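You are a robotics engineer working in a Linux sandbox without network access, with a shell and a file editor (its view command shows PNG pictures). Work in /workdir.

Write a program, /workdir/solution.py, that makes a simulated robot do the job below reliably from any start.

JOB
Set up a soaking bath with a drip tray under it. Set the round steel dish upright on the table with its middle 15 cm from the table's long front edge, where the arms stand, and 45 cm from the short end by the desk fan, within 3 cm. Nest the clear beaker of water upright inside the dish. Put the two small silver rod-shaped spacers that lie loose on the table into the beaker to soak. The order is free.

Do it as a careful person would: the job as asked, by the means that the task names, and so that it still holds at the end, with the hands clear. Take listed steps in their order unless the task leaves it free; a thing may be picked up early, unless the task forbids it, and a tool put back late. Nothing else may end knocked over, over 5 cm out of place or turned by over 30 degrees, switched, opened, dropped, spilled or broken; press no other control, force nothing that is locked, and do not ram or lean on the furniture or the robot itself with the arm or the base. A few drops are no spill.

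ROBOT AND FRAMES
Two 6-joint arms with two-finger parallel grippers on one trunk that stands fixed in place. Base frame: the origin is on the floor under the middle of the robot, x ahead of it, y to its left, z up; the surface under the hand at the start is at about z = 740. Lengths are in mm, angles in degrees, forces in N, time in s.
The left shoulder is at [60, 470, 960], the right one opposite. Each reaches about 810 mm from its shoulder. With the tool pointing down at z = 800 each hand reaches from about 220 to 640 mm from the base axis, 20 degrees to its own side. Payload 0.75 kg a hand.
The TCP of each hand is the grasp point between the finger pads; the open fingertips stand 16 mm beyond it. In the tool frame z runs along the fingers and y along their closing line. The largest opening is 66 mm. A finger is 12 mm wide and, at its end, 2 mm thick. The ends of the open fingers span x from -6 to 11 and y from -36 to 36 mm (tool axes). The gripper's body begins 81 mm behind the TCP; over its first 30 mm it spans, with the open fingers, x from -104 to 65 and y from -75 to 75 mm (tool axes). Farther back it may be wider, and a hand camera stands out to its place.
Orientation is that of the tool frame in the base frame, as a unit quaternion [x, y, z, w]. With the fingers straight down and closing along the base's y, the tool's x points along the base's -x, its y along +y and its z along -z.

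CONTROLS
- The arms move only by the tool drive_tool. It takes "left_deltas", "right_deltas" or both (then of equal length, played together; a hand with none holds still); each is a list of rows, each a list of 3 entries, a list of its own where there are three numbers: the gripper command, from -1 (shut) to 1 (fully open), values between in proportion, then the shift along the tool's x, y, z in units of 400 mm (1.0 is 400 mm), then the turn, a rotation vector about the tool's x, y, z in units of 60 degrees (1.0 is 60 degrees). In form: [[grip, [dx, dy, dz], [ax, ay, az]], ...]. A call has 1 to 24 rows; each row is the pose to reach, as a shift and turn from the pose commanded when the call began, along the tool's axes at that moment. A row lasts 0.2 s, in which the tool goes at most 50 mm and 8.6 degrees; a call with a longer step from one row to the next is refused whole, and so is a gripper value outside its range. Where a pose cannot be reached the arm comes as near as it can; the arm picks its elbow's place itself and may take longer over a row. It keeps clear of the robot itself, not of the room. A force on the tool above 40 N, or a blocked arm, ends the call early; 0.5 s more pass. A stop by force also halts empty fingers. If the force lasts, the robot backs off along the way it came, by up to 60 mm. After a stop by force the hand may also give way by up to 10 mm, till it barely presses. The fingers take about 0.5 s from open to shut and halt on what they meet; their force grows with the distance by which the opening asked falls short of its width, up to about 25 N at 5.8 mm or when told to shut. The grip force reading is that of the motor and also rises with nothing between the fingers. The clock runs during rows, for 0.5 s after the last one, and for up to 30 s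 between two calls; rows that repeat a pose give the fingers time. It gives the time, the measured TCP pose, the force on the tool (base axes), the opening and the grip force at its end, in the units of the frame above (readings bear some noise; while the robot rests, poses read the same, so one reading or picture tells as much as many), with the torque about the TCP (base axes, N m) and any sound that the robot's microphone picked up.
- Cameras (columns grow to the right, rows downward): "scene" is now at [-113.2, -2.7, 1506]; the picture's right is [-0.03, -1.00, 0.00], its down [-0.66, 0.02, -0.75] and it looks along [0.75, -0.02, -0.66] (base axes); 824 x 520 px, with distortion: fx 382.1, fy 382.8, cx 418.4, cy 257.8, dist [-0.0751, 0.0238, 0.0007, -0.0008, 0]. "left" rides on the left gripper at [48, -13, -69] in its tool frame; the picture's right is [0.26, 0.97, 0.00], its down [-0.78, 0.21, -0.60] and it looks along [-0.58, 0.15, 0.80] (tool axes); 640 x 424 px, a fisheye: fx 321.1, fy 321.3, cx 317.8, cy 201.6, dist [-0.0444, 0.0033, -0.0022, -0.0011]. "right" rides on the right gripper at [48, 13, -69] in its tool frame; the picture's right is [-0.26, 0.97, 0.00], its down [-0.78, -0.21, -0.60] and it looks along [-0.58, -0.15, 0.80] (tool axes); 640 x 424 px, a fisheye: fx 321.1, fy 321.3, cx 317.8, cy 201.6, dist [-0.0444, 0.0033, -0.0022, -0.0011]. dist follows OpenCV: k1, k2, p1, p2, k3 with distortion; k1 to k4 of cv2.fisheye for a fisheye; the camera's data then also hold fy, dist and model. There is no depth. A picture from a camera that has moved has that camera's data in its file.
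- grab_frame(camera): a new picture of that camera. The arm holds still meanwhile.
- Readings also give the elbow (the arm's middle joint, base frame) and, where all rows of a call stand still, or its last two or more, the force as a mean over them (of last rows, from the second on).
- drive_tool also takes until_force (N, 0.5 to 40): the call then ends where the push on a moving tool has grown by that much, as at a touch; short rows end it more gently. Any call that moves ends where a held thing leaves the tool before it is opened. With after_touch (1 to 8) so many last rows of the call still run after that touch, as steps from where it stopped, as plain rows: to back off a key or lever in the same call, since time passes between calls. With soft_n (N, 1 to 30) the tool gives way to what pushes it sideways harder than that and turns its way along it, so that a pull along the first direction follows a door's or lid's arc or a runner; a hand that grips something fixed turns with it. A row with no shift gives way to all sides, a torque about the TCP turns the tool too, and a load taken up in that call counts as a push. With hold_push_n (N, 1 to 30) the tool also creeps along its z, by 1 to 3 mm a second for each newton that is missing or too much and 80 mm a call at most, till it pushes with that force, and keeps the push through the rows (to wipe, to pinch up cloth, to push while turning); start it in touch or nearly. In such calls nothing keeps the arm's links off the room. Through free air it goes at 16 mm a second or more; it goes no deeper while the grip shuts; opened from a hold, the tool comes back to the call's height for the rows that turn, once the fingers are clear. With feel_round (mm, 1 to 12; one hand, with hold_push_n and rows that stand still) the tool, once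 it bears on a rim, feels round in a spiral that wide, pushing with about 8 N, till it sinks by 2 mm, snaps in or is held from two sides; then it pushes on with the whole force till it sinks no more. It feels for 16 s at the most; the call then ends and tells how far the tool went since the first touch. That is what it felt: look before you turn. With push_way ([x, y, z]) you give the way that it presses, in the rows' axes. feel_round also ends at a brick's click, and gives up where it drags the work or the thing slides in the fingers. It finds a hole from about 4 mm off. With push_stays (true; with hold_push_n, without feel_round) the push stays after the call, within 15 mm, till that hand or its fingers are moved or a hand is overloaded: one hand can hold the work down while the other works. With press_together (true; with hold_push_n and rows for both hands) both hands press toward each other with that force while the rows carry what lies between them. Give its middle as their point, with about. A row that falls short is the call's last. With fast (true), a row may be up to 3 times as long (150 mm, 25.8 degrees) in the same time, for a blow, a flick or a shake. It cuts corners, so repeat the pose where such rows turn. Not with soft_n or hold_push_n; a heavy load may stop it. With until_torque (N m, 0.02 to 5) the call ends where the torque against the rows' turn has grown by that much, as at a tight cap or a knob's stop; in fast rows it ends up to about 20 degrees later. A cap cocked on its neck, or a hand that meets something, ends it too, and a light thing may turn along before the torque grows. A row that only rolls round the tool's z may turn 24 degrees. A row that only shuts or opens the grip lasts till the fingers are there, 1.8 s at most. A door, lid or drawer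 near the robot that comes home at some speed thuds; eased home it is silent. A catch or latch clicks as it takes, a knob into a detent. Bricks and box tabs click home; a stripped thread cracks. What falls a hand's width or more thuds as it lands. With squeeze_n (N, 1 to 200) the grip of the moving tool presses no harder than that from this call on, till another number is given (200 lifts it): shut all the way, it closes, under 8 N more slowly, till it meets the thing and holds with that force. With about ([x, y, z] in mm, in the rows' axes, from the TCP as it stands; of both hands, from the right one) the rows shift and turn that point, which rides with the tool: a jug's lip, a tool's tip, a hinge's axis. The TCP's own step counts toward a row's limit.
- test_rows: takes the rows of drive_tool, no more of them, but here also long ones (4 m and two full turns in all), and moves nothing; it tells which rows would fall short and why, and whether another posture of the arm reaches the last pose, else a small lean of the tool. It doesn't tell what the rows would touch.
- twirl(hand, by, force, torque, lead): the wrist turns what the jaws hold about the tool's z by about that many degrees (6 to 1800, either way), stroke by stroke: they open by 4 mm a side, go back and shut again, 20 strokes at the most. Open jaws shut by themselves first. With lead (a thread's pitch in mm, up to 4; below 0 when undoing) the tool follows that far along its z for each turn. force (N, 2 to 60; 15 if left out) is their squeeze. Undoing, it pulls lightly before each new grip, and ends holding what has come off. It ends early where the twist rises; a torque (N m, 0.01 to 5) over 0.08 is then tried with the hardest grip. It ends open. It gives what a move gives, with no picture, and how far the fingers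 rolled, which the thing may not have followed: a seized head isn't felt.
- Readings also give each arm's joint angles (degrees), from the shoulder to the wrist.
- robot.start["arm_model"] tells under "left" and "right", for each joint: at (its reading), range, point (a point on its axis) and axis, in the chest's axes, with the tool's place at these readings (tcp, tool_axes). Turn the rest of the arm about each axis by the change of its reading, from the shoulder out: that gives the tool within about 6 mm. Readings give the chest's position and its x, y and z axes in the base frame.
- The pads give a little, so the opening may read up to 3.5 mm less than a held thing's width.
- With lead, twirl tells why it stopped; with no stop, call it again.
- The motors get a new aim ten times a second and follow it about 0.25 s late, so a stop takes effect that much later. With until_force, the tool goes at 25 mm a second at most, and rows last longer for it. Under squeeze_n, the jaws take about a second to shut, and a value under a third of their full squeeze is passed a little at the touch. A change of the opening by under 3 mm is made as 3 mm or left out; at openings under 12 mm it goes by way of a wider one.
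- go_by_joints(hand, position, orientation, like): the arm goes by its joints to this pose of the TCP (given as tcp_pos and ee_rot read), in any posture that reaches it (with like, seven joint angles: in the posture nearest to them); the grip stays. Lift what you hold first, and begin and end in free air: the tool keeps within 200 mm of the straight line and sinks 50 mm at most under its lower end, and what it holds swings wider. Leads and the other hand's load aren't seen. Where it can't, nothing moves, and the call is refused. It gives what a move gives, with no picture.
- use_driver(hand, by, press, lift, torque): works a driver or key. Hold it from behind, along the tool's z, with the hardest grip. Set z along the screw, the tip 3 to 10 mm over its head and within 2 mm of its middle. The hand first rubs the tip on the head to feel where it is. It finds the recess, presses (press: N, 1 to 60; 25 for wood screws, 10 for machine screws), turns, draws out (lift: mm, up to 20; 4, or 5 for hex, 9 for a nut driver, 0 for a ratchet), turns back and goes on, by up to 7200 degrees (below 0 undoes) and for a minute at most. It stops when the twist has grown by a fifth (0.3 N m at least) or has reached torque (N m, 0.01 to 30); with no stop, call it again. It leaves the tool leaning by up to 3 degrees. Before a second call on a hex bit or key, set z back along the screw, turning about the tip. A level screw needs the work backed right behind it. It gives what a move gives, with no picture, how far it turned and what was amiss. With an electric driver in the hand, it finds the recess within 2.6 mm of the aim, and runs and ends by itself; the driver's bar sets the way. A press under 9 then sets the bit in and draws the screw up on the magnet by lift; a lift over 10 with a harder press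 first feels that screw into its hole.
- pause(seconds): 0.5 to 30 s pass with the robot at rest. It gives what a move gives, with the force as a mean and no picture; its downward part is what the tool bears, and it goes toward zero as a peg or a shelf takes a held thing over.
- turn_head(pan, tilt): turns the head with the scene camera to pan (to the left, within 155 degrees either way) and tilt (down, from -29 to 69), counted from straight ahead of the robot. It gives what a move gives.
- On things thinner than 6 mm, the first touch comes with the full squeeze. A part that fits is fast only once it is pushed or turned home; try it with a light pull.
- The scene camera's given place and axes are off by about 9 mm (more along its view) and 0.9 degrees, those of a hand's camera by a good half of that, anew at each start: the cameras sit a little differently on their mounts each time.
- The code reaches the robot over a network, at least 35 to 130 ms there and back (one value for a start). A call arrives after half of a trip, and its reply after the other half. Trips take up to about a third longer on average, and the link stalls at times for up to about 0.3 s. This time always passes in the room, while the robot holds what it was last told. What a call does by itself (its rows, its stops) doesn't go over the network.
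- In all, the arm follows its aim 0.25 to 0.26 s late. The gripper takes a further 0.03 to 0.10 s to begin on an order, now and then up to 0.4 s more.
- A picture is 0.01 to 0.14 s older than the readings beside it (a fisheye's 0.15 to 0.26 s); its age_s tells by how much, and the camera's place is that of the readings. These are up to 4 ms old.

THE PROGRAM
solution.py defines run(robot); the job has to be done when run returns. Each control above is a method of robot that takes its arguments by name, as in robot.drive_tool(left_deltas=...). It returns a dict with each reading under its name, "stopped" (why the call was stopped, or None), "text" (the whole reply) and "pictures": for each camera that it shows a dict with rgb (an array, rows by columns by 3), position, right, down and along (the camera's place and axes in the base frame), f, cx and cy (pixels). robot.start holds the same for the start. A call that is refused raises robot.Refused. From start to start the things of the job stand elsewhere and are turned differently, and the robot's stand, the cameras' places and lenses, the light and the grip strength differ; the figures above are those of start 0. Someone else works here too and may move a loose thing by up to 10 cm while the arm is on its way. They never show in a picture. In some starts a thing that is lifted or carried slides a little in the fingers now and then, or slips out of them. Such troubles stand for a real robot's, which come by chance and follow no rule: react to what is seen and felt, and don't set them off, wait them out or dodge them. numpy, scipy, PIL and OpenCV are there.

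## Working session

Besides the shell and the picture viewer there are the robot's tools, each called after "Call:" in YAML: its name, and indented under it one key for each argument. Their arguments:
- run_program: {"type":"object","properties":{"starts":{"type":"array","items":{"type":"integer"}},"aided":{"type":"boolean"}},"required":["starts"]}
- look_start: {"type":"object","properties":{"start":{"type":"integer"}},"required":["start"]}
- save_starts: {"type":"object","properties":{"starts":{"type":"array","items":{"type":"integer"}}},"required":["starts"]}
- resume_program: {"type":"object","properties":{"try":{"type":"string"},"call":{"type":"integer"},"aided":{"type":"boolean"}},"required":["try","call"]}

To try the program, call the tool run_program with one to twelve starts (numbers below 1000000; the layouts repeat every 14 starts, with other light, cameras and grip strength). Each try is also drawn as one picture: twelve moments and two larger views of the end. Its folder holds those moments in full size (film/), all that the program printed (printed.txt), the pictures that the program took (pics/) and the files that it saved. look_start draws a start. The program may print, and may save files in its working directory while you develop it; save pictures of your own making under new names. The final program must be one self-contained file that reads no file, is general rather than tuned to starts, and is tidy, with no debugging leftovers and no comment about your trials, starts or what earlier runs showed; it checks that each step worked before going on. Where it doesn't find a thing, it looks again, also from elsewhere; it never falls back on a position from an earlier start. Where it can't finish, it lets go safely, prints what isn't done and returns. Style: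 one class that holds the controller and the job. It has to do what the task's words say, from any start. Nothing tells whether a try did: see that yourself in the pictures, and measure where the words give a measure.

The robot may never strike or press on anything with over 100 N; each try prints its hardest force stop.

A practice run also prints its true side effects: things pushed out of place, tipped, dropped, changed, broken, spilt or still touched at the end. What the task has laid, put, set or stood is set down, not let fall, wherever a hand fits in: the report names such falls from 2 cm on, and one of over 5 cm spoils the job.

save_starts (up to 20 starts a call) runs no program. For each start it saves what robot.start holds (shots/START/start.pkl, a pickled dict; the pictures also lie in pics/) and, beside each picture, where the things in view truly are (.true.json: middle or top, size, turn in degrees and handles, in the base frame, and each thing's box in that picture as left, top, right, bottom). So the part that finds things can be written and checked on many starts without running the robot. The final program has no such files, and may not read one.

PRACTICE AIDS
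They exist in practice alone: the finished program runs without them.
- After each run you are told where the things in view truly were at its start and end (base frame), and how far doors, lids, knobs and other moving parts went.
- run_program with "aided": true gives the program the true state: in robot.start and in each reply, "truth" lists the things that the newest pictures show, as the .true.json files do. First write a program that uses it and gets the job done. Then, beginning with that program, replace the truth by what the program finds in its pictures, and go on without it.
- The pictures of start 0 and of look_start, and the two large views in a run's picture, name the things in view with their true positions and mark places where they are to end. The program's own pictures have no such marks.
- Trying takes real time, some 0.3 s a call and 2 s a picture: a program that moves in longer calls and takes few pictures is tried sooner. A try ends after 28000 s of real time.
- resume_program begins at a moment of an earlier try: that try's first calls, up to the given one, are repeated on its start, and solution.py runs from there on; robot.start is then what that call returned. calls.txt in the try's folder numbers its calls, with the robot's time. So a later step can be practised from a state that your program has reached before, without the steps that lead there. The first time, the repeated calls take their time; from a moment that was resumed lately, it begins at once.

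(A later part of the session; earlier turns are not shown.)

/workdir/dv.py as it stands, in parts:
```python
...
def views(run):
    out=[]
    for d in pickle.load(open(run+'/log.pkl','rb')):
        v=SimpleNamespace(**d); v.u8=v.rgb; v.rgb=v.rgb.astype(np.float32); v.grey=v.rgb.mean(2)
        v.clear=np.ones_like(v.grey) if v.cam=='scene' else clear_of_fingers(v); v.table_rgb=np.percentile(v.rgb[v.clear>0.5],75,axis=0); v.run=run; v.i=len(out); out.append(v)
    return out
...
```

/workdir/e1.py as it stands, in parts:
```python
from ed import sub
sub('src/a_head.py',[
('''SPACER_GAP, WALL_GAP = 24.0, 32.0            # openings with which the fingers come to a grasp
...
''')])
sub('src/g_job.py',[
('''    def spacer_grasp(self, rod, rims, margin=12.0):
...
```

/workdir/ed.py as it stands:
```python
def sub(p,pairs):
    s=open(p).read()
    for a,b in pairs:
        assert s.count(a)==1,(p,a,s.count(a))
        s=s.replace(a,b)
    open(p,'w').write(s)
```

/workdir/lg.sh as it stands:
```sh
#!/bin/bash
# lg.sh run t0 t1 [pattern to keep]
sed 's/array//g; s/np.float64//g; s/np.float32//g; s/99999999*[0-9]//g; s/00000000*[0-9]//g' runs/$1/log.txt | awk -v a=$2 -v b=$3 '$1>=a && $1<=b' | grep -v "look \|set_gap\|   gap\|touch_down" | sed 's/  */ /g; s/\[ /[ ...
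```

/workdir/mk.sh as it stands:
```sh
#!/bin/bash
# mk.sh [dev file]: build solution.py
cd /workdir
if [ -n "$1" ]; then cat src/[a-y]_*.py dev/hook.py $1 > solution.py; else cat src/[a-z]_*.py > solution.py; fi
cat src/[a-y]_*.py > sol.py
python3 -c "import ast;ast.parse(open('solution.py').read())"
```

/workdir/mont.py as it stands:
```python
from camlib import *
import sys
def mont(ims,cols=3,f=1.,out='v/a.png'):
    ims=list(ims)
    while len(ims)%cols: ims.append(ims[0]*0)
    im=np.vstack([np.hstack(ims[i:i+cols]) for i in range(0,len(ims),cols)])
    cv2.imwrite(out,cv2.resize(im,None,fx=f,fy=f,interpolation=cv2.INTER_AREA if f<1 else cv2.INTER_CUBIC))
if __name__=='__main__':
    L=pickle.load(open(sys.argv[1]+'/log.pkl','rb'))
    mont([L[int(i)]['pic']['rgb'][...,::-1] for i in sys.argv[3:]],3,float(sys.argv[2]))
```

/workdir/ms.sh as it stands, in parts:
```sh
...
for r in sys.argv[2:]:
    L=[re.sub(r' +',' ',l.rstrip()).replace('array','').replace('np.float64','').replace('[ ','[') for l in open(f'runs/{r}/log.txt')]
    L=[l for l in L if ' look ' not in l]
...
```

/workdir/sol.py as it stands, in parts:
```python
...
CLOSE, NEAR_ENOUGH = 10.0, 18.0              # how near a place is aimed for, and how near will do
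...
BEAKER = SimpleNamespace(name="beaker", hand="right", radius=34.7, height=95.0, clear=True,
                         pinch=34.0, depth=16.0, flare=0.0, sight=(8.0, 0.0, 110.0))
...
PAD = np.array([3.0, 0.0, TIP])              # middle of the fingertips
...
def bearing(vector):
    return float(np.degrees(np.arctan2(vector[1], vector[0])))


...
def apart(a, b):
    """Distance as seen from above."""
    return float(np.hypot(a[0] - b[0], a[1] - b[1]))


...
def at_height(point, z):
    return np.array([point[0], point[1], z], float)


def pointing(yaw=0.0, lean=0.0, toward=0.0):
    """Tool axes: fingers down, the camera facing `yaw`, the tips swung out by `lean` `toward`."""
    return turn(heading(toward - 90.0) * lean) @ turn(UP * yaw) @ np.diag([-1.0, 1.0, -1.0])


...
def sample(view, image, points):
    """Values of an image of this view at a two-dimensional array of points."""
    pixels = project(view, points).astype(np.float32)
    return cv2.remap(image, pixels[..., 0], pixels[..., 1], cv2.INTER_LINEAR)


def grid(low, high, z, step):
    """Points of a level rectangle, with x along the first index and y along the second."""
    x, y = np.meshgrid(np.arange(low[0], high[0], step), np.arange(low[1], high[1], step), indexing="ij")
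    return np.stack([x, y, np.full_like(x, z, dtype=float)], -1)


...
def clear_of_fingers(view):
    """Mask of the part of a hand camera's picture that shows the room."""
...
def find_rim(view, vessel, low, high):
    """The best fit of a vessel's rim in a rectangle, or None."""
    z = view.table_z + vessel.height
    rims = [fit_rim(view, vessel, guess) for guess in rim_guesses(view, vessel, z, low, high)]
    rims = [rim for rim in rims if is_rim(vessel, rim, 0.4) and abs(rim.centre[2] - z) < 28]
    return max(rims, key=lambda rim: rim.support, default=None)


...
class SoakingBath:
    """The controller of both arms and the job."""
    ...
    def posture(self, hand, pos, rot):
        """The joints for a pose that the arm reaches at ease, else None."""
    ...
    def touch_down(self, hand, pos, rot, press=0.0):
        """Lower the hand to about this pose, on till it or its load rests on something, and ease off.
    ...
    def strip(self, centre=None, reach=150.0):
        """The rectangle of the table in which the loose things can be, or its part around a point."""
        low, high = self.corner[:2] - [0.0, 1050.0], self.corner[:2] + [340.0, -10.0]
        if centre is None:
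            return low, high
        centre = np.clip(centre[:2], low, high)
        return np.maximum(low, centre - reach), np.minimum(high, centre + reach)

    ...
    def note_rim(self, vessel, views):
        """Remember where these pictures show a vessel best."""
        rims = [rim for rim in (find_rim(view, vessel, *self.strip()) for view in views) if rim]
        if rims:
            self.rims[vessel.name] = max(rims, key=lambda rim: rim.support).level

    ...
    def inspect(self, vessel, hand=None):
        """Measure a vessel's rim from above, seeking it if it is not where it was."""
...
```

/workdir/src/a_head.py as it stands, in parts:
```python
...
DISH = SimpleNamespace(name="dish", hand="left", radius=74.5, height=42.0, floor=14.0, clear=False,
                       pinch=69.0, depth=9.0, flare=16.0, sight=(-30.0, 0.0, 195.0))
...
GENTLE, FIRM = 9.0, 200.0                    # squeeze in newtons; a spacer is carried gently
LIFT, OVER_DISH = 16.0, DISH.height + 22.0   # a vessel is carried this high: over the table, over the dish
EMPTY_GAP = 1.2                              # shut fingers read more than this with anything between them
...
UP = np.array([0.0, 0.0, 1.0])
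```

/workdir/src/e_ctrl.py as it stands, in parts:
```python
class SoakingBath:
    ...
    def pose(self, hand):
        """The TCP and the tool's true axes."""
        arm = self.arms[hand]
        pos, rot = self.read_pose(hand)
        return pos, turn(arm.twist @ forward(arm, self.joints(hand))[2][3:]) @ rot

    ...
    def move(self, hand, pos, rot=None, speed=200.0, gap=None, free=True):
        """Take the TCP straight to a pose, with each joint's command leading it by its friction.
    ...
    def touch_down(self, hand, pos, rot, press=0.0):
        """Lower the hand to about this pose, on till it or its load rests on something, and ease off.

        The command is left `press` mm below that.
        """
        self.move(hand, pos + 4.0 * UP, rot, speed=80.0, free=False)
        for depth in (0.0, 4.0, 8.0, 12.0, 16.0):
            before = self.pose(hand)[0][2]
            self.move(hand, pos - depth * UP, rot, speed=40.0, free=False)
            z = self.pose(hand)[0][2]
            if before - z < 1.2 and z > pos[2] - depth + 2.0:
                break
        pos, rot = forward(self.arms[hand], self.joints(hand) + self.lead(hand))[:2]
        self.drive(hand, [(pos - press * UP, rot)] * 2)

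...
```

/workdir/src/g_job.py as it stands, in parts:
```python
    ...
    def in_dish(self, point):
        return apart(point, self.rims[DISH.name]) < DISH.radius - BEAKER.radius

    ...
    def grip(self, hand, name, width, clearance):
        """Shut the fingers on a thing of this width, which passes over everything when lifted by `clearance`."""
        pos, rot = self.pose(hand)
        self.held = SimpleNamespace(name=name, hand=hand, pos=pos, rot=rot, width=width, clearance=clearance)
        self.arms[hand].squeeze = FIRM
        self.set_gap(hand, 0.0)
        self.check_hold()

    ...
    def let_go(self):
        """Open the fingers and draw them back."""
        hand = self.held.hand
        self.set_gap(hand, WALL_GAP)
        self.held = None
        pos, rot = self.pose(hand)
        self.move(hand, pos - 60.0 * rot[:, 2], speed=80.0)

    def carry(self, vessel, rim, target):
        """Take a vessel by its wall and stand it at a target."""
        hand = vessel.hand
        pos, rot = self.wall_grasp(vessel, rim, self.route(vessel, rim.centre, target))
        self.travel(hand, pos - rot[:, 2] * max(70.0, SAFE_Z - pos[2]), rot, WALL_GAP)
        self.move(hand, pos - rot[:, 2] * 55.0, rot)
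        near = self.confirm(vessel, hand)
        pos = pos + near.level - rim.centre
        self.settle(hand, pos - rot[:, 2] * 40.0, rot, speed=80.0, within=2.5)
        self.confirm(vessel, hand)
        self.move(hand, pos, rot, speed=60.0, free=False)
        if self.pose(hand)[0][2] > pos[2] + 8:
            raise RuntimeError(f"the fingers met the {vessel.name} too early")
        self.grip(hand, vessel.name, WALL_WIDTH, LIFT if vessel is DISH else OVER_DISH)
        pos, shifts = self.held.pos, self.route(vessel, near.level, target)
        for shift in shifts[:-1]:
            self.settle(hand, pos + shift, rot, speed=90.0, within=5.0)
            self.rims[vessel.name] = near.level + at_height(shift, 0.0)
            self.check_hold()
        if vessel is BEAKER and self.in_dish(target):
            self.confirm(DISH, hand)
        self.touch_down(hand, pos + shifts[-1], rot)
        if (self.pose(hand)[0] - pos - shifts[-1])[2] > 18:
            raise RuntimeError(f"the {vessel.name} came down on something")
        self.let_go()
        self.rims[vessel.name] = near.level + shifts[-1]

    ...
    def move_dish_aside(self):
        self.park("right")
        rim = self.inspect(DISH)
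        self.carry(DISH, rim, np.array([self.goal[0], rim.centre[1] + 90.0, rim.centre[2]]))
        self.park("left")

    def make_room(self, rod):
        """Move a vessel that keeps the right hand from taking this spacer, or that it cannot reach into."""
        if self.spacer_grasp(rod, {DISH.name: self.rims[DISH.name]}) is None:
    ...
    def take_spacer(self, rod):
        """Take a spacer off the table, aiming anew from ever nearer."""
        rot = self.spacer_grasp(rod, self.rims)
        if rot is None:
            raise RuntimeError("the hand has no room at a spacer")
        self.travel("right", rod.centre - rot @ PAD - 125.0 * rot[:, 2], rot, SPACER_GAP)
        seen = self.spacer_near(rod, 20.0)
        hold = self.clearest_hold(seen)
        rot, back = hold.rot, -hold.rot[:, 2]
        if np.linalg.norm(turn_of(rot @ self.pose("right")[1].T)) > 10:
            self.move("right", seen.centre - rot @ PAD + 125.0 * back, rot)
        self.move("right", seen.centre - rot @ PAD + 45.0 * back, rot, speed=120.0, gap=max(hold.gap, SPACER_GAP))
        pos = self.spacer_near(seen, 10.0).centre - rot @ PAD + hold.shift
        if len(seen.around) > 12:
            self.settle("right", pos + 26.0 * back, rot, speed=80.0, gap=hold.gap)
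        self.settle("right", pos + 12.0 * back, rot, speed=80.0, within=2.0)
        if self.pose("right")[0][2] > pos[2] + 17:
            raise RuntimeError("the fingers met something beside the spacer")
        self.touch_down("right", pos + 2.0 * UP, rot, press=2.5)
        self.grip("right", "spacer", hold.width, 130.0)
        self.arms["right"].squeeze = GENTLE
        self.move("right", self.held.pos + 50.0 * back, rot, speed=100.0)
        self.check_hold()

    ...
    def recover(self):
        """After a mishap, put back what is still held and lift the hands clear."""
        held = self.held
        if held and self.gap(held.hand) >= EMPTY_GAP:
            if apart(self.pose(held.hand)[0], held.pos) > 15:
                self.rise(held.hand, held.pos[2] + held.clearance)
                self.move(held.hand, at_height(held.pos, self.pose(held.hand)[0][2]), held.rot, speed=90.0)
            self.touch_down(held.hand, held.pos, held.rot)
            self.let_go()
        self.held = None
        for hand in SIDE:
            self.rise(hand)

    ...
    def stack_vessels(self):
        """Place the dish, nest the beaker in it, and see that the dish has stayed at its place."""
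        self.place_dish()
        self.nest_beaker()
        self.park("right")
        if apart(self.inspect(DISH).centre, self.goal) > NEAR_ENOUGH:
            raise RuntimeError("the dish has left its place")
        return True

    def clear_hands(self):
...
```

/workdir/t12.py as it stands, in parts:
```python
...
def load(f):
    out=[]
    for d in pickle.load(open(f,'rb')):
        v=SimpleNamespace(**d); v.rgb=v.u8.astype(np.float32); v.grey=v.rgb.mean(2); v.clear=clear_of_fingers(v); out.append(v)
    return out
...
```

```bash
cd /workdir; for r in 113 114 119; do echo == $r; grep -B7 -A2 "STOPPED.*force on" runs/020_start$r/log.txt | grep -v "look \|   gap" | sed 's/  */ /g; s/\[ /[/g' | cut -c1-175; done; grep -h -A1 ">> clearest_hold" runs/020*/log.txt | grep "=" | awk '{print $3,$NF}' | sort | uniq -c
cat > inb.py <<'EOF'
from dv import *
ims=[]
for run in sorted(sum([glob.glob('runs/'+p) for p in sys.argv[1:]],[])):
    L=pickle.load(open(run+'/log.pkl','rb')); d=[d for d in L if d['cam']=='right' and d['tag']=='inspect'][-1]
    v=SimpleNamespace(**d); c=v.tcp+v.tool@BEAKER.sight; c=at_height(c,762)
    ims.append(sample(v,v.rgb,grid(c[:2]-45,c[:2]+45,762,.5)[:180,:180])[::-1,::-1,::-1].copy()); cv2.putText(ims[-1],run[14:],(2,12),0,.45,(0,0,255),1)
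mont(ims,6,1)
EOF
python3 inb.py '020*'
```

```text
== 113
178.0 = (array([355.6, -254.8, 835.9]), array([356.4, -255.7, 833.9]), '0.73 0.73', None) []
180.1 r move [325.1 -269.3 817.9] err [0.4 1.4 2.8] [0.2 -0.3 -0.2] gap 33.2 F [0.2, 1.5, 6.2] 
180.1 >> grip
181.4 set_gap right 0.0 -> 2.4 dt 1.3 [325.5 -268.5 820. ] [-2.8, -1.5, 7.7]
182.8 r move [325.5 -267.9 836.7] err [0.2 -1.3 -0.9] [-0.2 -0.4 0.2] gap 2.4 F [1.4, -0.3, -11.5] 
185.6 r move [304.5 -387.6 836.7] err [0.4 2.1 0.3] [0.5 0.1 0.1] gap 2.4 F [12.3, 5.9, -7.9] 
185.6 STOPPED grip stopped in row 4 (right hand): the force on the tool passed its limit at 45 N (the readings are from after the stop); the commanded pose is now the me [-0.8
187.1 r move [304.5 -387.6 824.7] err [3.5 2.5 10. ] [0.5 -1. -0.2] gap 2.4 F [-3.8, 0.4, 2.3] stopped in row 4 (right hand): the force on the tool passed its limit at 45 N (t
187.1 >> recover
== 114
165.7 r move [355.4 -125.6 769.6] err [2.2 1.2 -0. ] [0.1 -0.1 -0.3] gap 24.0 F [7.0, 7.3, -2.9] 
166.9 r move [355.4 -125.6 769.6] err [0. 0.5 -0.7] [-0. -0.1 -0.1] gap 24.0 F [11.1, 11.8, -3.9] 
168.1 r move [355.4 -125.6 763.6] err [0.2 -2.5 -0.7] [-0.3 0.1 0. ] gap 24.0 F [1.9, 3.9, 4.4] 
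169.3 r move [355.4 -125.6 759.6] err [1.8 2.2 1.1] [0.1 -0.4 0. ] gap 24.0 F [-9.8, -13.0, 6.3] 
170.7 r move [355.4 -125.6 755.6] err [1.6 0.7 1.7] [0. -0.3 0. ] gap 24.2 F [5.4, 8.8, 10.3] 
171.9 r move [355.4 -125.6 751.6] err [1.7 0.6 5.7] [0.2 -0.3 0.1] gap 24.4 F [4.1, 7.0, 17.8] 
172.9 >> grip
172.9 STOPPED grip stopped in row 1 (right hand): the force on the tool passed its limit at 40 N (the readings are from after the stop); the commanded pose is now the me [1.4,
175.1 set_gap right 0.0 -> 4.2 dt 2.2 [357.2 -124.8 758.6] [4.2, 5.3, 2.3]
== 119
118.5 = [391.8 -118.9 739.6] -12.0 1.07 0 []
120.3 r move [394.6 -119.8 767.6] err [1.8 -1.5 0. ] [-0.1 -0.3 0.1] gap 24.2 F [-12.7, -13.1, 5.0] 
121.5 r move [394.6 -119.8 761.6] err [0.4 0.4 -0.5] [0.1 0.1 -0.2] gap 24.2 F [-12.5, -13.7, 3.8] 
122.7 r move [394.6 -119.8 757.6] err [-0. -0.7 0.5] [-0.2 -0.2 0.1] gap 24.2 F [3.9, 4.0, 5.2] 
123.9 r move [394.6 -119.8 753.6] err [0.1 -0.3 1.7] [-0.1 -0. 0.2] gap 23.5 F [-15.5, -14.8, 9.3] 
125.1 r move [394.6 -119.8 749.6] err [0.7 0.5 5.7] [-0.1 -0. 0.2] gap 22.6 F [-18.9, -18.9, 14.8] 
126.1 >> grip
126.1 STOPPED grip stopped in row 1 (right hand): the force on the tool passed its limit at 40 N (the readings are from after the stop); the commanded pose is now the me [-0.1
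128.3 set_gap right 0.0 -> 0.0 dt 2.2 [396.4 -118.7 755.6] [5.6, 6.0, 0.4]
128.3 >> recover
     26 24.0 0
```

View /workdir/v/a.png

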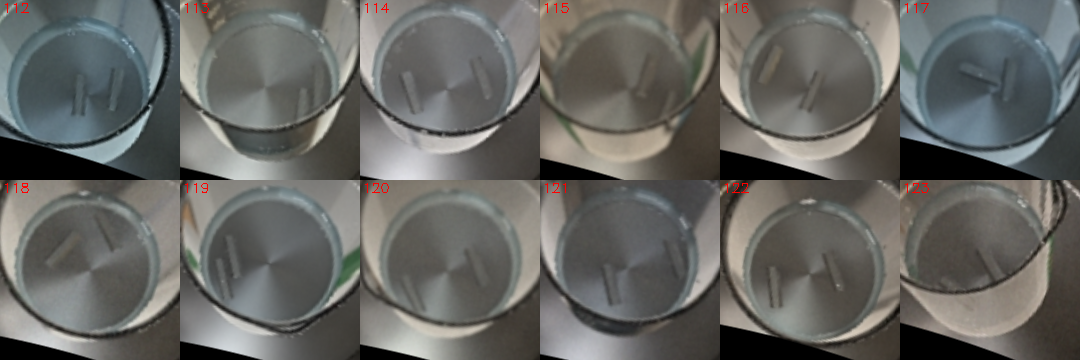

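```bash
cd /workdir; ./lg.sh 020_start113 187 200 . 150 | head -12; grep -n "45 N" runs/020_start113/calls.txt | cut -c1-300; echo; for b in 014 020; do echo $b; grep -h -B2 "set_gap right 0.0 -> [0-9.]* dt [0-9.]* \[.* 7[56].\.[0-9 ]\]" runs/${b}_*/log.txt | python3 -c "
import sys,re
L=sys.stdin.read().split('--\n'); o=[]
for b in L:
    l=b.strip().split('\n'); n=lambda s:[float(x) for x in re.findall(r'-?\d+\.?\d*',s)]
    if 'move' not in l[0]: continue
    a=n(l[0]); c=n(l[-1]); o.append('%.1f/%.1f/%.1f/%.0f'%(a[6],c[6]-a[3]-a[6],c[2],c[-1]))
print('overpress/rise/gap/Fz',' '.join(o))"; done
```

```text
187.1 r move [304.5 -387.6 824.7] err [3.5 2.5 10. ] [0.5 -1. -0.2] gap 2.4 F [-3.8, 0.4, 2.3] stopped in row 4 (right hand): the force on the tool pa
187.1 >> recover
188.7 r move [307.1 -385.5 884.7] err [1.8 0.2 -1.8] gap 2.4 F [3.4, 1.1, -11.4] 
191.5 r move [325.5 -267.9 882.9] err [0.3 -1.9 -2.9] [-0.3 0.1 0.1] gap 2.4 F [-9.8, -9.0, -1.9] 
193.5 r move [325.5 -267.9 824.7] err [3.2 2.6 9.6] [0.2 -1.1 -0.2] gap 2.4 F [-1.7, -1.9, 32.6] 
195.1 r move [325.5 -267.9 820.7] err [4.2 3.3 13.3] [1. -1.5 0. ] gap 2.4 F [-4.7, -1.5, 37.2] 
196.0 >> let_go
199.3 r move [328.1 -265.9 893.9] err [-1.1 0.1 -1. ] gap 32.2 F [0.7, 1.2, -10.0] 

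014
overpress/rise/gap/Fz 6.6/0.1/4.7/1 5.9/0.4/4.7/1 6.0/1.7/4.7/1 2.6/0.1/4.7/0 5.2/0.1/4.7/2 5.1/0.2/4.7/1 3.1/-0.1/4.8/0 6.2/1.5/4.4/-0 5.2/0.9/4.8/2 6.3/1.0/4.8/1 4.7/0.2/4.8/-0 4.3/0.4/4.8/0 2.9/0.1/0.0/0 2.6/0.2/4.7/1 2.5/0.3/4.7/1 7.8/0.2/4.8/3 8.8/0.0/4.8/1 4.6/0.5/4.8/1 5.7/0.8/4.7/1 5.9/0.1/4.7/1 7.4/0.2/0.0/1 4.4/4.4/0.0/3 3.7/0.1/4.7/1 6.1/-0.1/4.8/0 8.1/0.2/4.8/0 4.5/1.0/4.9/0 3.1/1.3/4.7/4 4.9/0.3/4.9/2 10.0/0.2/0.0/1 13.7/0.3/0.0/1 10.4/-0.1/0.0/0 5.5/0.0/4.3/1
020
overpress/rise/gap/Fz 3.9/-0.2/4.3/10 3.8/0.7/4.7/6 3.9/-0.1/4.5/10 7.8/0.1/4.5/12 4.1/-0.0/4.5/7 5.4/-0.0/4.2/15 5.4/-0.1/4.8/9 5.8/-0.0/4.8/10 4.7/0.1/4.6/9 8.6/0.3/4.7/11 5.6/0.1/4.8/10 4.9/0.7/4.2/13 4.1/0.1/4.8/8 5.1/-0.1/4.8/11 5.4/0.1/4.8/10 5.4/0.1/4.8/5 5.6/1.1/4.8/12 5.6/0.2/4.3/8 3.7/0.0/4.2/8 3.1/-2.9/4.6/4 5.1/0.1/4.5/9 5.1/0.3/4.8/9 5.0/-0.1/4.2/10 2.6/-1.5/4.6/6
```

```bash
cd /workdir; python3 - <<'EOF'
import glob,re
n=lambda s:[float(x) for x in re.findall(r'-?\d+\.?\d*',s)]
for b in('014','020'):
  o=[]
  for f in sorted(glob.glob(f'runs/{b}*/log.txt')):
    g={}
    for l in open(f):
        if 'set_gap' in l:
            h=l.split()[2]; c=n(l)
            if c[1]==0 and c[2]>1 and c[6]>765: g[h]=c
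            if c[1]==32 and h in g: a=g.pop(h); o.append('%s%s:%.0f'%(f[14:17],h[0],c[6]-a[6]))
  print(' '.join(o))
EOF
```

```text
100r:0 100l:-2 100r:16 101r:0 101l:3 101r:13 102r:-0 102l:-0 102r:14 103r:-1 103l:0 103r:17 104l:-1 104r:16 105r:1 105l:-1 105r:21 106r:0 106l:-1 106r:14 107r:-1 107l:5 107r:16 108l:-1 108r:12 109r:0 109l:2 109r:12 110l:1 110r:14 111l:-1 111r:13
112r:0 112l:-2 112r:14 113r:14 113r:0 113l:4 113r:11 114r:-0 114l:-1 114r:16 115r:0 115l:-2 115r:13 116r:-1 116l:-1 116r:13 117r:-2 117l:-0 117r:26 117r:-0 117l:-0 117r:17 118l:-3 118r:22 119r:0 119l:-3 119r:14 120r:0 120l:1 120r:13 121r:0 121l:-1 121r:14 122l:-1 122r:11 123r:0 123l:1 123r:16
```

```bash
cd /workdir; python3 - <<'EOF'
import glob,re,numpy as np
n=lambda s:[float(x) for x in re.findall(r'-?\d+\.?\d*',s)]
E=[];C=[]
for f in sorted(glob.glob('runs/01[489]*/log.txt')+glob.glob('runs/02*/log.txt')):
    M=[n(l) for l in open(f) if ' move ' in l]
    for a,b,c in zip(M,M[1:],M[2:]):
        if abs(a[3]-b[3]-4)<.15 and a[1:3]==b[1:3]:
            st=a[3]+a[6]-b[3]-b[6]
            if abs(b[3]-c[3]-4)<.15 and b[3]+b[6]-c[3]-c[6]>1.5: E.append((b[6],st,b[-1]))
            elif abs(b[3]-c[3]-4)>.15: C.append((b[6],st,b[-1]))
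E=np.array(E);C=np.array(C); print(len(E),np.percentile(E[:,0],[50,90,99,100]),np.percentile(E[:,1],[0,1,10,50])); print(sorted(map(tuple,C.round(1).tolist()))[:22],len(C))
EOF
```

```text
172 [0.85  3.4   6.416 7.   ] [-0.1    0.513  1.7    3.5  ]
[(1.3, 3.7, 5.3), (2.1, 0.9, 7.2), (2.1, 0.9, 9.0), (2.3, 1.0, 4.6), (2.4, 0.1, 12.6), (2.4, 0.1, 15.1), (2.5, 0.3, 15.7), (2.5, 0.7, 11.3), (2.5, 0.9, 4.4), (2.6, 0.3, 14.1), (2.6, 0.4, 9.2), (2.6, 0.4, 11.7), (2.6, 0.5, 12.3), (2.6, 0.7, 4.7), (2.6, 1.1, 10.4), (2.6, 1.2, 7.1), (2.7, 1.1, 8.8), (2.9, 0.6, 8.4), (2.9, 0.9, 9.9), (2.9, 1.1, 10.4), (3.0, 0.5, 4.8), (3.0, 0.7, 12.3)] 226
```

```bash
cd /workdir; cat > e4.py <<'EOF'
from ed import sub
sub('src/e_ctrl.py',[
('''        """Lower the hand to about this pose, on till it or its load rests on something, and ease off.

        The command is left `press` mm below that.
        """
        self.move(hand, pos + 4.0 * UP, rot, speed=80.0, free=False)
        for depth in (0.0, 4.0, 8.0, 12.0, 16.0):
            before = self.pose(hand)[0][2]
            self.move(hand, pos - depth * UP, rot, speed=40.0, free=False)
            z = self.pose(hand)[0][2]
            if before - z < 1.2 and z > pos[2] - depth + 2.0:
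                break
''','''        """Lower the hand toward this pose in steps, till it or its load rests on something, and ease off.

        The command is left `press` mm below where it rests.
        """
        for height in (22.0, 16.0, 10.0, 4.0, 0.0, -4.0, -8.0, -12.0, -16.0):
            before, aim = self.pose(hand)[0][2], pos + height * UP
            if height <= 0 or before > aim[2] + 3.0:
                self.move(hand, aim, rot, speed=70.0 if height > 20 else 40.0, free=False)
                z = self.pose(hand)[0][2]
                if before - z < 1.2 and z > aim[2] + 3.5:
                    break
''')])
sub('src/a_head.py',[('LIFT, OVER_DISH = 16.0, DISH.height + 22.0','LIFT, OVER_DISH = 22.0, DISH.height + 28.0')])
sub('src/g_job.py',[('press=2.5','press=1.0'),('shifts[-1])[2] > 18','shifts[-1])[2] > 22')])
EOF
python3 e4.py; ./lg.sh 020_start119 100 128 "=|>>" 150; ./lg.sh 020_start113 80 140 ">>|=|STOP" 150 | head -20;  ./lg.sh 020_start117 200 340 ">> [^g]|=" 120 | head -40
```

```text
105.4 >> let_go
109.8 >> inspect beaker
113.8 = (([342.8, -275.5, 833.4]), ([343.2, -275.6, 831.8]), '1.00 0.97', 180.0) []
113.8 >> take_spacer
116.2 >> spacer_near
116.2 = [390.2 -118.8 739.6] -18.0 1.16 0 []
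116.2 >> clearest_hold
116.2 = 24.0 [0. 0. 0.] 0
118.5 >> spacer_near
118.5 = [391.8 -118.9 739.6] -12.0 1.07 0 []
126.1 >> grip
83.2 = (([354. , -259.8, 834.4]), ([353.8, -259.8, 835. ]), '1.00 0.93', -66.) []
83.2 >> take_spacer
85.7 >> spacer_near
85.7 = [464.9 -139.8 742.2] -8.0 1.21 0 []
85.7 >> clearest_hold
85.7 = 24.0 [0. 0. 0.] 0
88.0 >> spacer_near
88.0 = [465.9 -140.1 742.2] 0.0 1.1 0 []
95.5 >> grip
98.6 >> soak_spacer
104.1 >> confirm beaker
104.1 = (([352.9, -258.8, 835.8]), ([353.5, -259. , 834.4]), '0.64 0.64', None) []
106.0 >> confirm beaker
106.0 = (([353. , -258.5, 834.5]), ([352.2, -258.2, 835.8]), '0.50 0.50', None) []
112.5 >> take_spacer
114.7 >> spacer_near
114.7 = [490.8 -278.9 742.2] -30.0 1.22 54 []
114.7 >> clearest_hold
114.7 = 24.0 [0. 0. 0.] 0
117.0 >> spacer_near
202.3 >> inspect dish
205.5 = (([448.9, 71.7, 783.1]), ([449. , 71.7, 782.7]), '0.83 0.77', None) []
205.5 >> carry dish
210.5 >> confirm dish
210.5 = (([451. , 67.8, 779.1]), ([447.9, 69.5, 783.1]), '0.31 0.26', None) []
212.2 >> confirm dish
212.2 = (([450.3, 67.7, 779.2]), ([447. , 69.4, 783.1]), '0.31 0.25', None) []
231.6 >> let_go
236.2 >> inspect dish
240.9 = (([454.2, -35.2, 780.4]), ([453.1, -34.7, 782.7]), '0.84 0.68', None) []
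245.2 >> inspect dish
248.4 = (([450.3, -39.4, 786.8]), ([452.3, -39.2, 781.5]), '0.84 0.67', None) []
248.4 >> inspect beaker
252.2 = (([489.6, -394.8, 834. ]), ([489.5, -394.7, 834.5]), '0.94 0.87', 0.0) []
252.2 >> carry beaker
257.2 >> confirm beaker
257.2 = (([491. , -393.1, 835.5]), ([491.7, -393.3, 834. ]), '0.64 0.64', None) []
258.9 >> confirm beaker
258.9 = (([490.4, -393.2, 836.4]), ([491.6, -393.5, 834. ]), '0.62 0.62', None) []
273.1 >> confirm dish
273.1 >> recover
285.2 >> let_go
291.5 >> inspect dish
297.1 = (([441. , 62.3, 783.1]), ([441.1, 62.3, 782.7]), '0.88 0.81', None) []
300.9 >> inspect beaker
312.4 = (([495.8, -389.9, 834. ]), ([495.7, -389.9, 834.5]), '0.94 0.87', 11.) []
312.4 >> carry beaker
318.4 >> confirm beaker
318.4 = (([497.4, -387.3, 835.2]), ([497.8, -387.7, 834. ]), '0.63 0.55', 11.) []
321.2 >> confirm beaker
321.2 = (([497. , -387. , 836.3]), ([497.9, -387.9, 834. ]), '0.69 0.65', 9.0) []
332.6 >> let_go
336.1 >> inspect beaker
```

```bash
cd /workdir; ./lg.sh 020_start119 126 190 "=|>>" 190 | head -14;  ./lg.sh 020_start113 117 165 "=|>>|STOP" 190 | head -12; grep -n "set_gap right" runs/020_start119/log.txt | cut -c1-110 | sed -n 1,8p
```

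```text
126.1 >> grip
128.3 >> recover
132.1 >> find_spacers
144.1 = {'dish': ([398.5, 151.4, 782.7]), 'beaker': ([342.8, -275.5, 833.4])} [(([486.8, -197.9, 739.6]), 14.0, (1.08)), (([350.7, -84.2, 739.6]), -22.0, (1.22))]
144.1 >> inspect beaker
160.3 = (([343.7, -275.5, 832.4]), ([343.8, -275.5, 831.8]), '1.00 0.97', -177.) []
160.3 >> take_spacer
162.8 >> spacer_near
162.8 = [487.4 -198. 740.1] 8.0 1.1 0 []
162.8 >> clearest_hold
162.8 = 24.0 [0. 0. 0.] 0
165.1 >> spacer_near
165.1 = [488.5 -197.6 740.1] 16.0 1.07 0 []
172.7 >> grip
117.0 >> spacer_near
117.0 = [491.4 -279.6 742.2] -26.0 1.02 0 []
128.3 >> grip
131.5 >> soak_spacer
133.0 STOPPED soak_spacer stopped in row 3 (right hand): the held thing left the tool; the commanded pose is now the measured one [-0.7, 0.0, 0.2] [-4.9, -1.5, -1.6] t 134.7
134.7 >> recover
137.4 >> find_spacers
150.1 = {'dish': ([386.5, 181.9, 785.1]), 'beaker': ([352.9, -258.8, 835.8])} [(([439.5, -258. , 742.2]), -22.0, (1.23))]
150.1 >> inspect beaker
85:97.0    set_gap right 0.0 -> 2.5 dt 1.4 [ 286.3 -238.4  816.8] [5.6, 4.1, 9.5]
93:107.6    set_gap right 32.0 -> 32.5 dt 2.2 [ 324.7 -301.2  817. ] [-0.4, -1.5, 0.0]
119:128.3    set_gap right 0.0 -> 0.0 dt 2.2 [ 396.4 -118.7  755.6] [5.6, 6.0, 0.4]
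158:174.1    set_gap right 0.0 -> 4.8 dt 1.4 [ 491.6 -196.9  755.6] [9.0, 5.6, 10.1]
173:187.3    set_gap right 12.0 -> 12.4 dt 1.8 [ 343.5 -273.4  820.4] [-1.6, 1.2, 1.5]
174:189.1    set_gap right 0.0 -> 0.0 dt 1.8 [ 343.8 -273.5  820.4] [1.5, 1.9, 1.0]
194:205.0    set_gap right 0.0 -> 4.8 dt 1.4 [354.6 -80.8 755.6] [-5.7, -7.0, 5.2]
209:218.6    set_gap right 12.0 -> 12.2 dt 2.2 [ 344.4 -274.6  820.9] [-4.1, -3.9, 0.0]
```

```bash
cd /workdir; cat > e5.py <<'EOF'
from ed import sub
sub('src/g_job.py',[
('''        self.held = SimpleNamespace(name=name, hand=hand, pos=pos, rot=rot, width=width, clearance=clearance)
''','''        self.held = SimpleNamespace(name=name, hand=hand, pos=pos, rot=rot, width=width, clearance=clearance,
                                    rims=dict(self.rims))
'''),
('''            self.touch_down(held.hand, held.pos, held.rot)
            self.let_go()
''','''            self.touch_down(held.hand, held.pos, held.rot)
            self.let_go()
            self.rims = held.rims
'''),
('''        """Place the dish, nest the beaker in it, and see that the dish has stayed at its place."""''',
'''        """Place the dish, nest the beaker in it, and see that both have stayed there."""'''),
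('''        if apart(self.inspect(DISH).centre, self.goal) > NEAR_ENOUGH:
            raise RuntimeError("the dish has left its place")
        return True
''','''        rim = self.inspect(DISH)
        self.note_rim(BEAKER, [rim.view])
        if apart(rim.centre, self.goal) > NEAR_ENOUGH or not self.in_dish(self.rims[BEAKER.name]):
            raise RuntimeError("the dish or the beaker has left its place")
        return True
''')])
EOF
python3 e5.py; ./mk.sh dev/near.py; cat > t46.py <<'EOF'
from dv import *
for run in sorted(glob.glob('runs/020*')):
    L=pickle.load(open(run+'/log.pkl','rb')); d=[d for d in L if d['cam']=='left'][-1]
    v=SimpleNamespace(**d); v.rgb=v.rgb.astype(np.float32); v.grey=v.rgb.mean(2); v.clear=clear_of_fingers(v)
    c=v.tcp+v.tool@DISH.sight; r=find_rim(v,BEAKER,c[:2]-200,c[:2]+200); print(run[14:],r and (r.level-c,round(r.support,2)),end='; ')
EOF
python3 t46.py | sed 's/array//g;s/np.float64//g'
python3 - <<'EOF'
import re
s=open('/workdir/dev/near.py').read()
s=re.sub(r"in\[\('t13'.*\]:","in[('t13',(132,-85),90),('t6',(139,-85),90),('t4',(141,-75),90),('board',(136,50),90),('board7',(140,50),90),('cell',(132,-185),90),('last',(133,-85),90)]:",s)
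open('/workdir/dev/near.py','w').write(s)
EOF
./mk.sh dev/near.py
```

```text
112 (([ 7.3,  5.1, 58.3]), (0.92)); 113 (([ 0.3, -5.3, 51.3]), (0.82)); 114 (([ 9.8,  1. , 51.5]), (0.9)); 115 (([ 4.2,  4.9, 55.1]), (0.92)); 116 (([-1.9, -8.5, 52.2]), (0.89)); 117 (([ 7.5,  2.5, 47.6]), (0.93)); 118 (([ 5.5, -6.3, 50.5]), (0.88)); 119 (([ 6.1, -6.9, 51.3]), (0.93)); 120 (([13.3, -5. , 54.4]), (0.89)); 121 (([-1.7, -1.4, 53.3]), (0.89)); 122 (([ 0.9, -6.9, 54.8]), (0.9)); 123 (([10.8, -8.8, 53.5]), (0.9)); 
```

Call:
run_program:
  starts: [10,12]
  aided: true

```text
start 10: the program ran to its end; ended at 838 s after 518 calls; force stops 0; side effects: cell was pushed out of place; picture: runs/021_start10/film.png
truly, at the start (base frame, mm): steel parts dish middle [337.0, 126.0, 761.0], turned -172.0 degrees; table front strip top [335.0, -170.0, 740.0], turned -90.0 degrees; lab beaker middle [245.0, -249.0, 787.0], turned 176.0 degrees; 20 mm steel spacer middle [369.0, -170.0, 743.0], turned 13.0 degrees; 20 mm steel spacer middle [455.0, -144.0, 743.0], turned -136.0 degrees; green rechargeable cell middle [483.0, -355.0, 747.0], turned -95.0 degrees; cell tester button middle [506.0, -250.0, 763.0], slid to -0.0 (shut 0.0, open 2.0); blue rechargeable cell middle [525.0, -358.0, 747.0], turned -91.0 degrees; blue memory card middle [490.0, -440.0, 741.0], turned -98.0 degrees; orange rechargeable cell middle [559.0, -361.0, 747.0], turned -87.0 degrees; orange cell tester middle [535.0, -250.0, 754.0], turned -90.0 degrees; black memory card middle [550.0, -440.0, 741.0], turned -84.0 degrees; purple rechargeable cell middle [601.0, -364.0, 747.0], turned -83.0 degrees; soldering iron middle [581.0, 50.0, 778.0], turned -90.0 degrees; kitchen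 scale tare button middle [475.0, 245.0, 759.0], slid to -0.0 (shut 0.0, open 2.0); sponge middle [530.0, 155.0, 756.0]
truly, at the end (base frame, mm): steel parts dish middle [337.0, 126.0, 761.0], turned -172.0 degrees; table front strip top [335.0, -170.0, 740.0], turned -90.0 degrees; lab beaker middle [245.0, -249.0, 787.0], turned 176.0 degrees; 20 mm steel spacer middle [247.0, -251.0, 747.0], turned 23.0 degrees; 20 mm steel spacer middle [482.0, -143.0, 743.0], turned -92.0 degrees; kitchen scale tare button middle [475.0, 245.0, 759.0], slid to -0.0 (shut 0.0, open 2.0); green rechargeable cell middle [510.0, -355.0, 747.0], turned -92.0 degrees; cell tester button middle [519.0, -246.0, 763.0], slid to -0.0 (shut 0.0, open 2.0); blue memory card middle [490.0, -440.0, 741.0], turned -98.0 degrees; blue rechargeable cell middle [525.0, -358.0, 747.0], turned -92.0 degrees; kitchen scale middle [561.0, 300.0, 749.0], turned -90.0 degrees; orange cell tester middle [548.0, -246.0, 754.0], turned -90.0 degrees; orange rechargeable cell middle [559.0, -361.0, 747.0], turned -87.0 degrees; sponge middle [530.0, 155.0, 756.0]; black memory card middle [550.0, -440.0, 741.0], turned -84.0 degrees; green practice board middle [510.0, -120.0, 744.0], turned -84.0 degrees
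truly, parts that move: cell tester button slides from 0 (shut) to 2 (open) mm: -0 at the start, -0 to -0 on the way, -0 at the end; kitchen scale tare button slides from 0 (shut) to 2 (open) mm: -0 at the start, -0 to -0 on the way, -0 at the end; desk fan vanes turns from 0 (shut) to 180 (open) degrees: 0 at the start, 0 to 0 on the way, 0 at the end; soldering heat dial turns from 0 (shut) to 200 (open) degrees: 0 at the start, 0 to 0 on the way, 0 at the end; card writer button slides from 0 (shut) to 2 (open) mm: -0 at the start, -0 to -0 on the way, -0 at the end; soldering station switch slides from 0 (shut) to 14 (open) mm: 0 at the start, 0 to 0 on the way, 0 at the end; battery pack switch slides from 0 (shut) to 14 (open) mm: 0 at the start, 0 to 0 on the way, 0 at the end; cell charger lid turns from 0 (shut) to 110 (open) degrees: -0 at the start, -0 to -0 on the way, -0 at the end
[hold 24.0 [0. 0.] 0] t13 true [133. -85.] -90.0 [hold 31.0 [0. 0.] 0] ok True gap 19.4 t 176.2
t6 true [140. -86.] -91.0 [hold 31.0 [-2.8 -1.1] 58] Mishap: the fingers met something beside the spacer.
[hold 31.0 [-3.  0.] 0] ok True gap 19.4 t 297.4
t4 true [145. -72.] -91.0 [hold 31.0 [-3.   0.1] 15] ok True gap 19.4 t 367.4
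board true [135.  49.] -87.0 Mishap: the spacer is no longer where it was.
[hold 31.0 [0. 0.] 0] ok True gap 19.4 t 476.4
board7 true [142.  50.] -88.0 [hold 31.0 [-2.9  0.9] 47] Mishap: the spacer is not held as it should be.
Mishap: not detected.
ok False gap 65.9 t 577.7
[hold 24.0 [0. 0.] 0] cell true [ 137. -185.] 90.0 [hold 24.0 [-0.  0.] 0] ok True gap 4.8 t 691.4
last true [134. -86.] 91.0 [hold 18.0 [-3.   0.1] 11] Mishap: the spacer is not held as it should be.
[hold 18.0 [-3.  -0.2] 0] ok True gap 5.1 t 817.0

start 12: the program ran to its end; ended at 433 s after 257 calls; force stops 0; side effects: none; picture: runs/021_start12/film.png
truly, at the start (base frame, mm): steel parts dish middle [341.0, 222.0, 761.0], turned -92.0 degrees; table front strip top [335.0, -170.0, 740.0], turned -90.0 degrees; lab beaker middle [398.0, -319.0, 787.0], turned 157.0 degrees; 20 mm steel spacer middle [386.0, -140.0, 743.0], turned -82.0 degrees; 20 mm steel spacer middle [452.0, -181.0, 743.0], turned 135.0 degrees; cell tester button middle [506.0, -250.0, 763.0], slid to -0.0 (shut 0.0, open 2.0); soldering iron middle [581.0, 50.0, 778.0], turned -90.0 degrees; orange cell tester middle [535.0, -250.0, 754.0], turned -90.0 degrees; green rechargeable cell middle [483.0, -355.0, 747.0], turned -95.0 degrees; green practice board middle [510.0, -120.0, 744.0], turned -84.0 degrees; sponge middle [530.0, 155.0, 756.0]; blue rechargeable cell middle [525.0, -358.0, 747.0], turned -91.0 degrees; soldering iron cord middle [542.0, -13.0, 748.0]; kitchen scale tare button middle [475.0, 245.0, 759.0], slid to -0.0 (shut 0.0, open 2.0); soldering iron rest middle [568.0, 50.0, 761.0], turned -90.0 degrees; orange rechargeable cell middle [559.0, -361.0, 747.0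], turned -87.0 degrees
truly, at the end (base frame, mm): steel parts dish middle [341.0, 222.0, 761.0], turned -92.0 degrees; table front strip top [335.0, -170.0, 740.0], turned -90.0 degrees; lab beaker middle [370.0, -373.0, 787.0], turned 160.0 degrees; 20 mm steel spacer middle [346.0, -374.0, 747.0], turned 94.0 degrees; 20 mm steel spacer middle [452.0, -181.0, 743.0], turned 135.0 degrees; kitchen scale tare button middle [475.0, 245.0, 759.0], slid to -0.0 (shut 0.0, open 2.0); green rechargeable cell middle [483.0, -355.0, 747.0], turned -95.0 degrees; cell tester button middle [514.0, -249.0, 763.0], slid to -0.0 (shut 0.0, open 2.0); blue memory card middle [490.0, -440.0, 741.0], turned -98.0 degrees; blue rechargeable cell middle [525.0, -358.0, 747.0], turned -91.0 degrees; orange cell tester middle [543.0, -249.0, 754.0], turned -90.0 degrees; kitchen scale middle [561.0, 300.0, 749.0], turned -90.0 degrees; orange rechargeable cell middle [559.0, -361.0, 747.0], turned -87.0 degrees; sponge middle [530.0, 155.0, 756.0]; black memory card middle [550.0, -440.0, 741.0], turned -84.0 degrees; green practice board middle [510.0, -120.0, 744.0], turned -84.0 degrees
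truly, parts that move: cell tester button slides from 0 (shut) to 2 (open) mm: -0 at the start, -0 to -0 on the way, -0 at the end; kitchen scale tare button slides from 0 (shut) to 2 (open) mm: -0 at the start, -0 to -0 on the way, -0 at the end; desk fan vanes turns from 0 (shut) to 180 (open) degrees: 0 at the start, 0 to 0 on the way, 0 at the end; soldering heat dial turns from 0 (shut) to 200 (open) degrees: 0 at the start, 0 to 0 on the way, 0 at the end; card writer button slides from 0 (shut) to 2 (open) mm: -0 at the start, -0 to -0 on the way, -0 at the end; soldering station switch slides from 0 (shut) to 14 (open) mm: 0 at the start, 0 to 0 on the way, 0 at the end; cell charger lid turns from 0 (shut) to 110 (open) degrees: -0 at the start, -0 to -0 on the way, -0 at the end; battery pack switch slides from 0 (shut) to 14 (open) mm: 0 at the start, 0 to 0 on the way, 0 at the end
[hold 24.0 [ 0. -0.] 0] t13 no room
t6 no room
t4 no room
board placing stopped in row 6 (right hand): the held thing left the tool; the commanded pose is now the measured one
board true [126.  45.] -147.0 [hold 24.0 [0. 0.] 0] ok True gap 4.8 t 165.1
board7 true [133.  50.] -90.0 [hold 18.0 [-3.  0.] 6] ok True gap 5.3 t 240.2
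cell no room
last true [135. -81.] 89.0 [hold 18.0 [-3.  -0.2] 0] Mishap: the spacer is not held as it should be.
[hold 31.0 [0. 0.] 0] ok True gap 19.4 t 414.4
```

```bash
cd /workdir; cat > t47.py <<'EOF'
from dv import *
st=pickle.load(open('shots/0/start.pkl','rb'))
s=SoakingBath(SimpleNamespace(start=st))
print('   y:',*['%4d'%y for y in range(-560,161,40)])
for x in range(220,661,40):
    row=[]
    for y in range(-560,161,40):
        c=np.array([x,y,743.]); out=bearing(c-s.arms['right'].points[1]); r='   -'
        for lean in(0,7,14,21,28,35):
            rot=pointing(out/2,lean,out); pos=c-rot@PAD
            if all(s.posture('right',pos-b*rot[:,2],rot) is not None for b in(0,125)): r='%4d'%lean; break
        row.append(r)
    print('%5d'%x,*row)
EOF
./mk.sh dev/full.py; python3 t47.py; python3 - <<'EOF'
import glob,re,json,numpy as np
# moves made by someone
n=lambda s:[float(x) for x in re.findall(r'-?\d+\.?\d*',s)]
for k in range(14):
    t=json.load(open(glob.glob(f'/workdir/shots/{k}/pics/*scene.true.json')[0])); t=t if isinstance(t,list) else t.get('things',t)
    print(k,[tuple(int(a) for a in (x.get('centre') or x.get('middle'))[:2]) for x in t if 'spacer' in x['name']],end='; ')
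EOF
```

```text
   y: -560 -520 -480 -440 -400 -360 -320 -280 -240 -200 -160 -120  -80  -40    0   40   80  120  160
  220    0    0    0    0    0    0    0    0    0    0    0    0    0    0    0    0    0   14   21
  260    0    0    0    0    0    0    0    0    0    0    0    0    0    0    0    0    7   14   28
  300    0    0    0    0    0    0    0    0    0    0    0    0    0    0    0    0    7   21   28
  340    0    0    0    0    0    0    0    0    0    0    0    0    0    0    0    7   14   21   35
  380    0    0    0    0    0    0    0    0    0    0    0    0    0    0    0    7   21   28    -
  420    0    0    0    0    0    0    0    0    0    0    0    0    0    0    7   14   21   35    -
  460    0    0    0    0    0    0    0    0    0    0    0    0    0    7   14   21   35    -    -
  500    0    0    0    0    0    0    0    0    0    0    0    0    7   14   21   28    -    -    -
  540    0    0    0    0    0    0    0    0    0    0    0    7   14   21   28    -    -    -    -
  580    0    0    0    0    0    0    0    0    0    7    7   14   21   28    -    -    -    -    -
  620    0    0    0    0    0    0    7    7    7   14   21   28   35    -    -    -    -    -    -
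  660    7    7    7    7    7    7   14   14   21   21   28   35    -    -    -    -    -    -    -
0 [(515, -264), (512, -139)]; 1 [(492, -279), (466, -138)]; 2 [(309, -211), (353, -127)]; 3 [(476, -257)]; 4 [(446, -197), (403, -140)]; 5 [(424, -248), (508, -168)]; 6 [(362, -144), (486, -214)]; 7 [(394, -122)]; 8 [(375, -185), (440, -217)]; 9 [(469, -310), (499, -123)]; 10 [(369, -170), (455, -144)]; 11 [(458, -174), (554, -154)]; 12 [(386, -140), (452, -181)]; 13 [(432, -224), (455, -86)]; 
```

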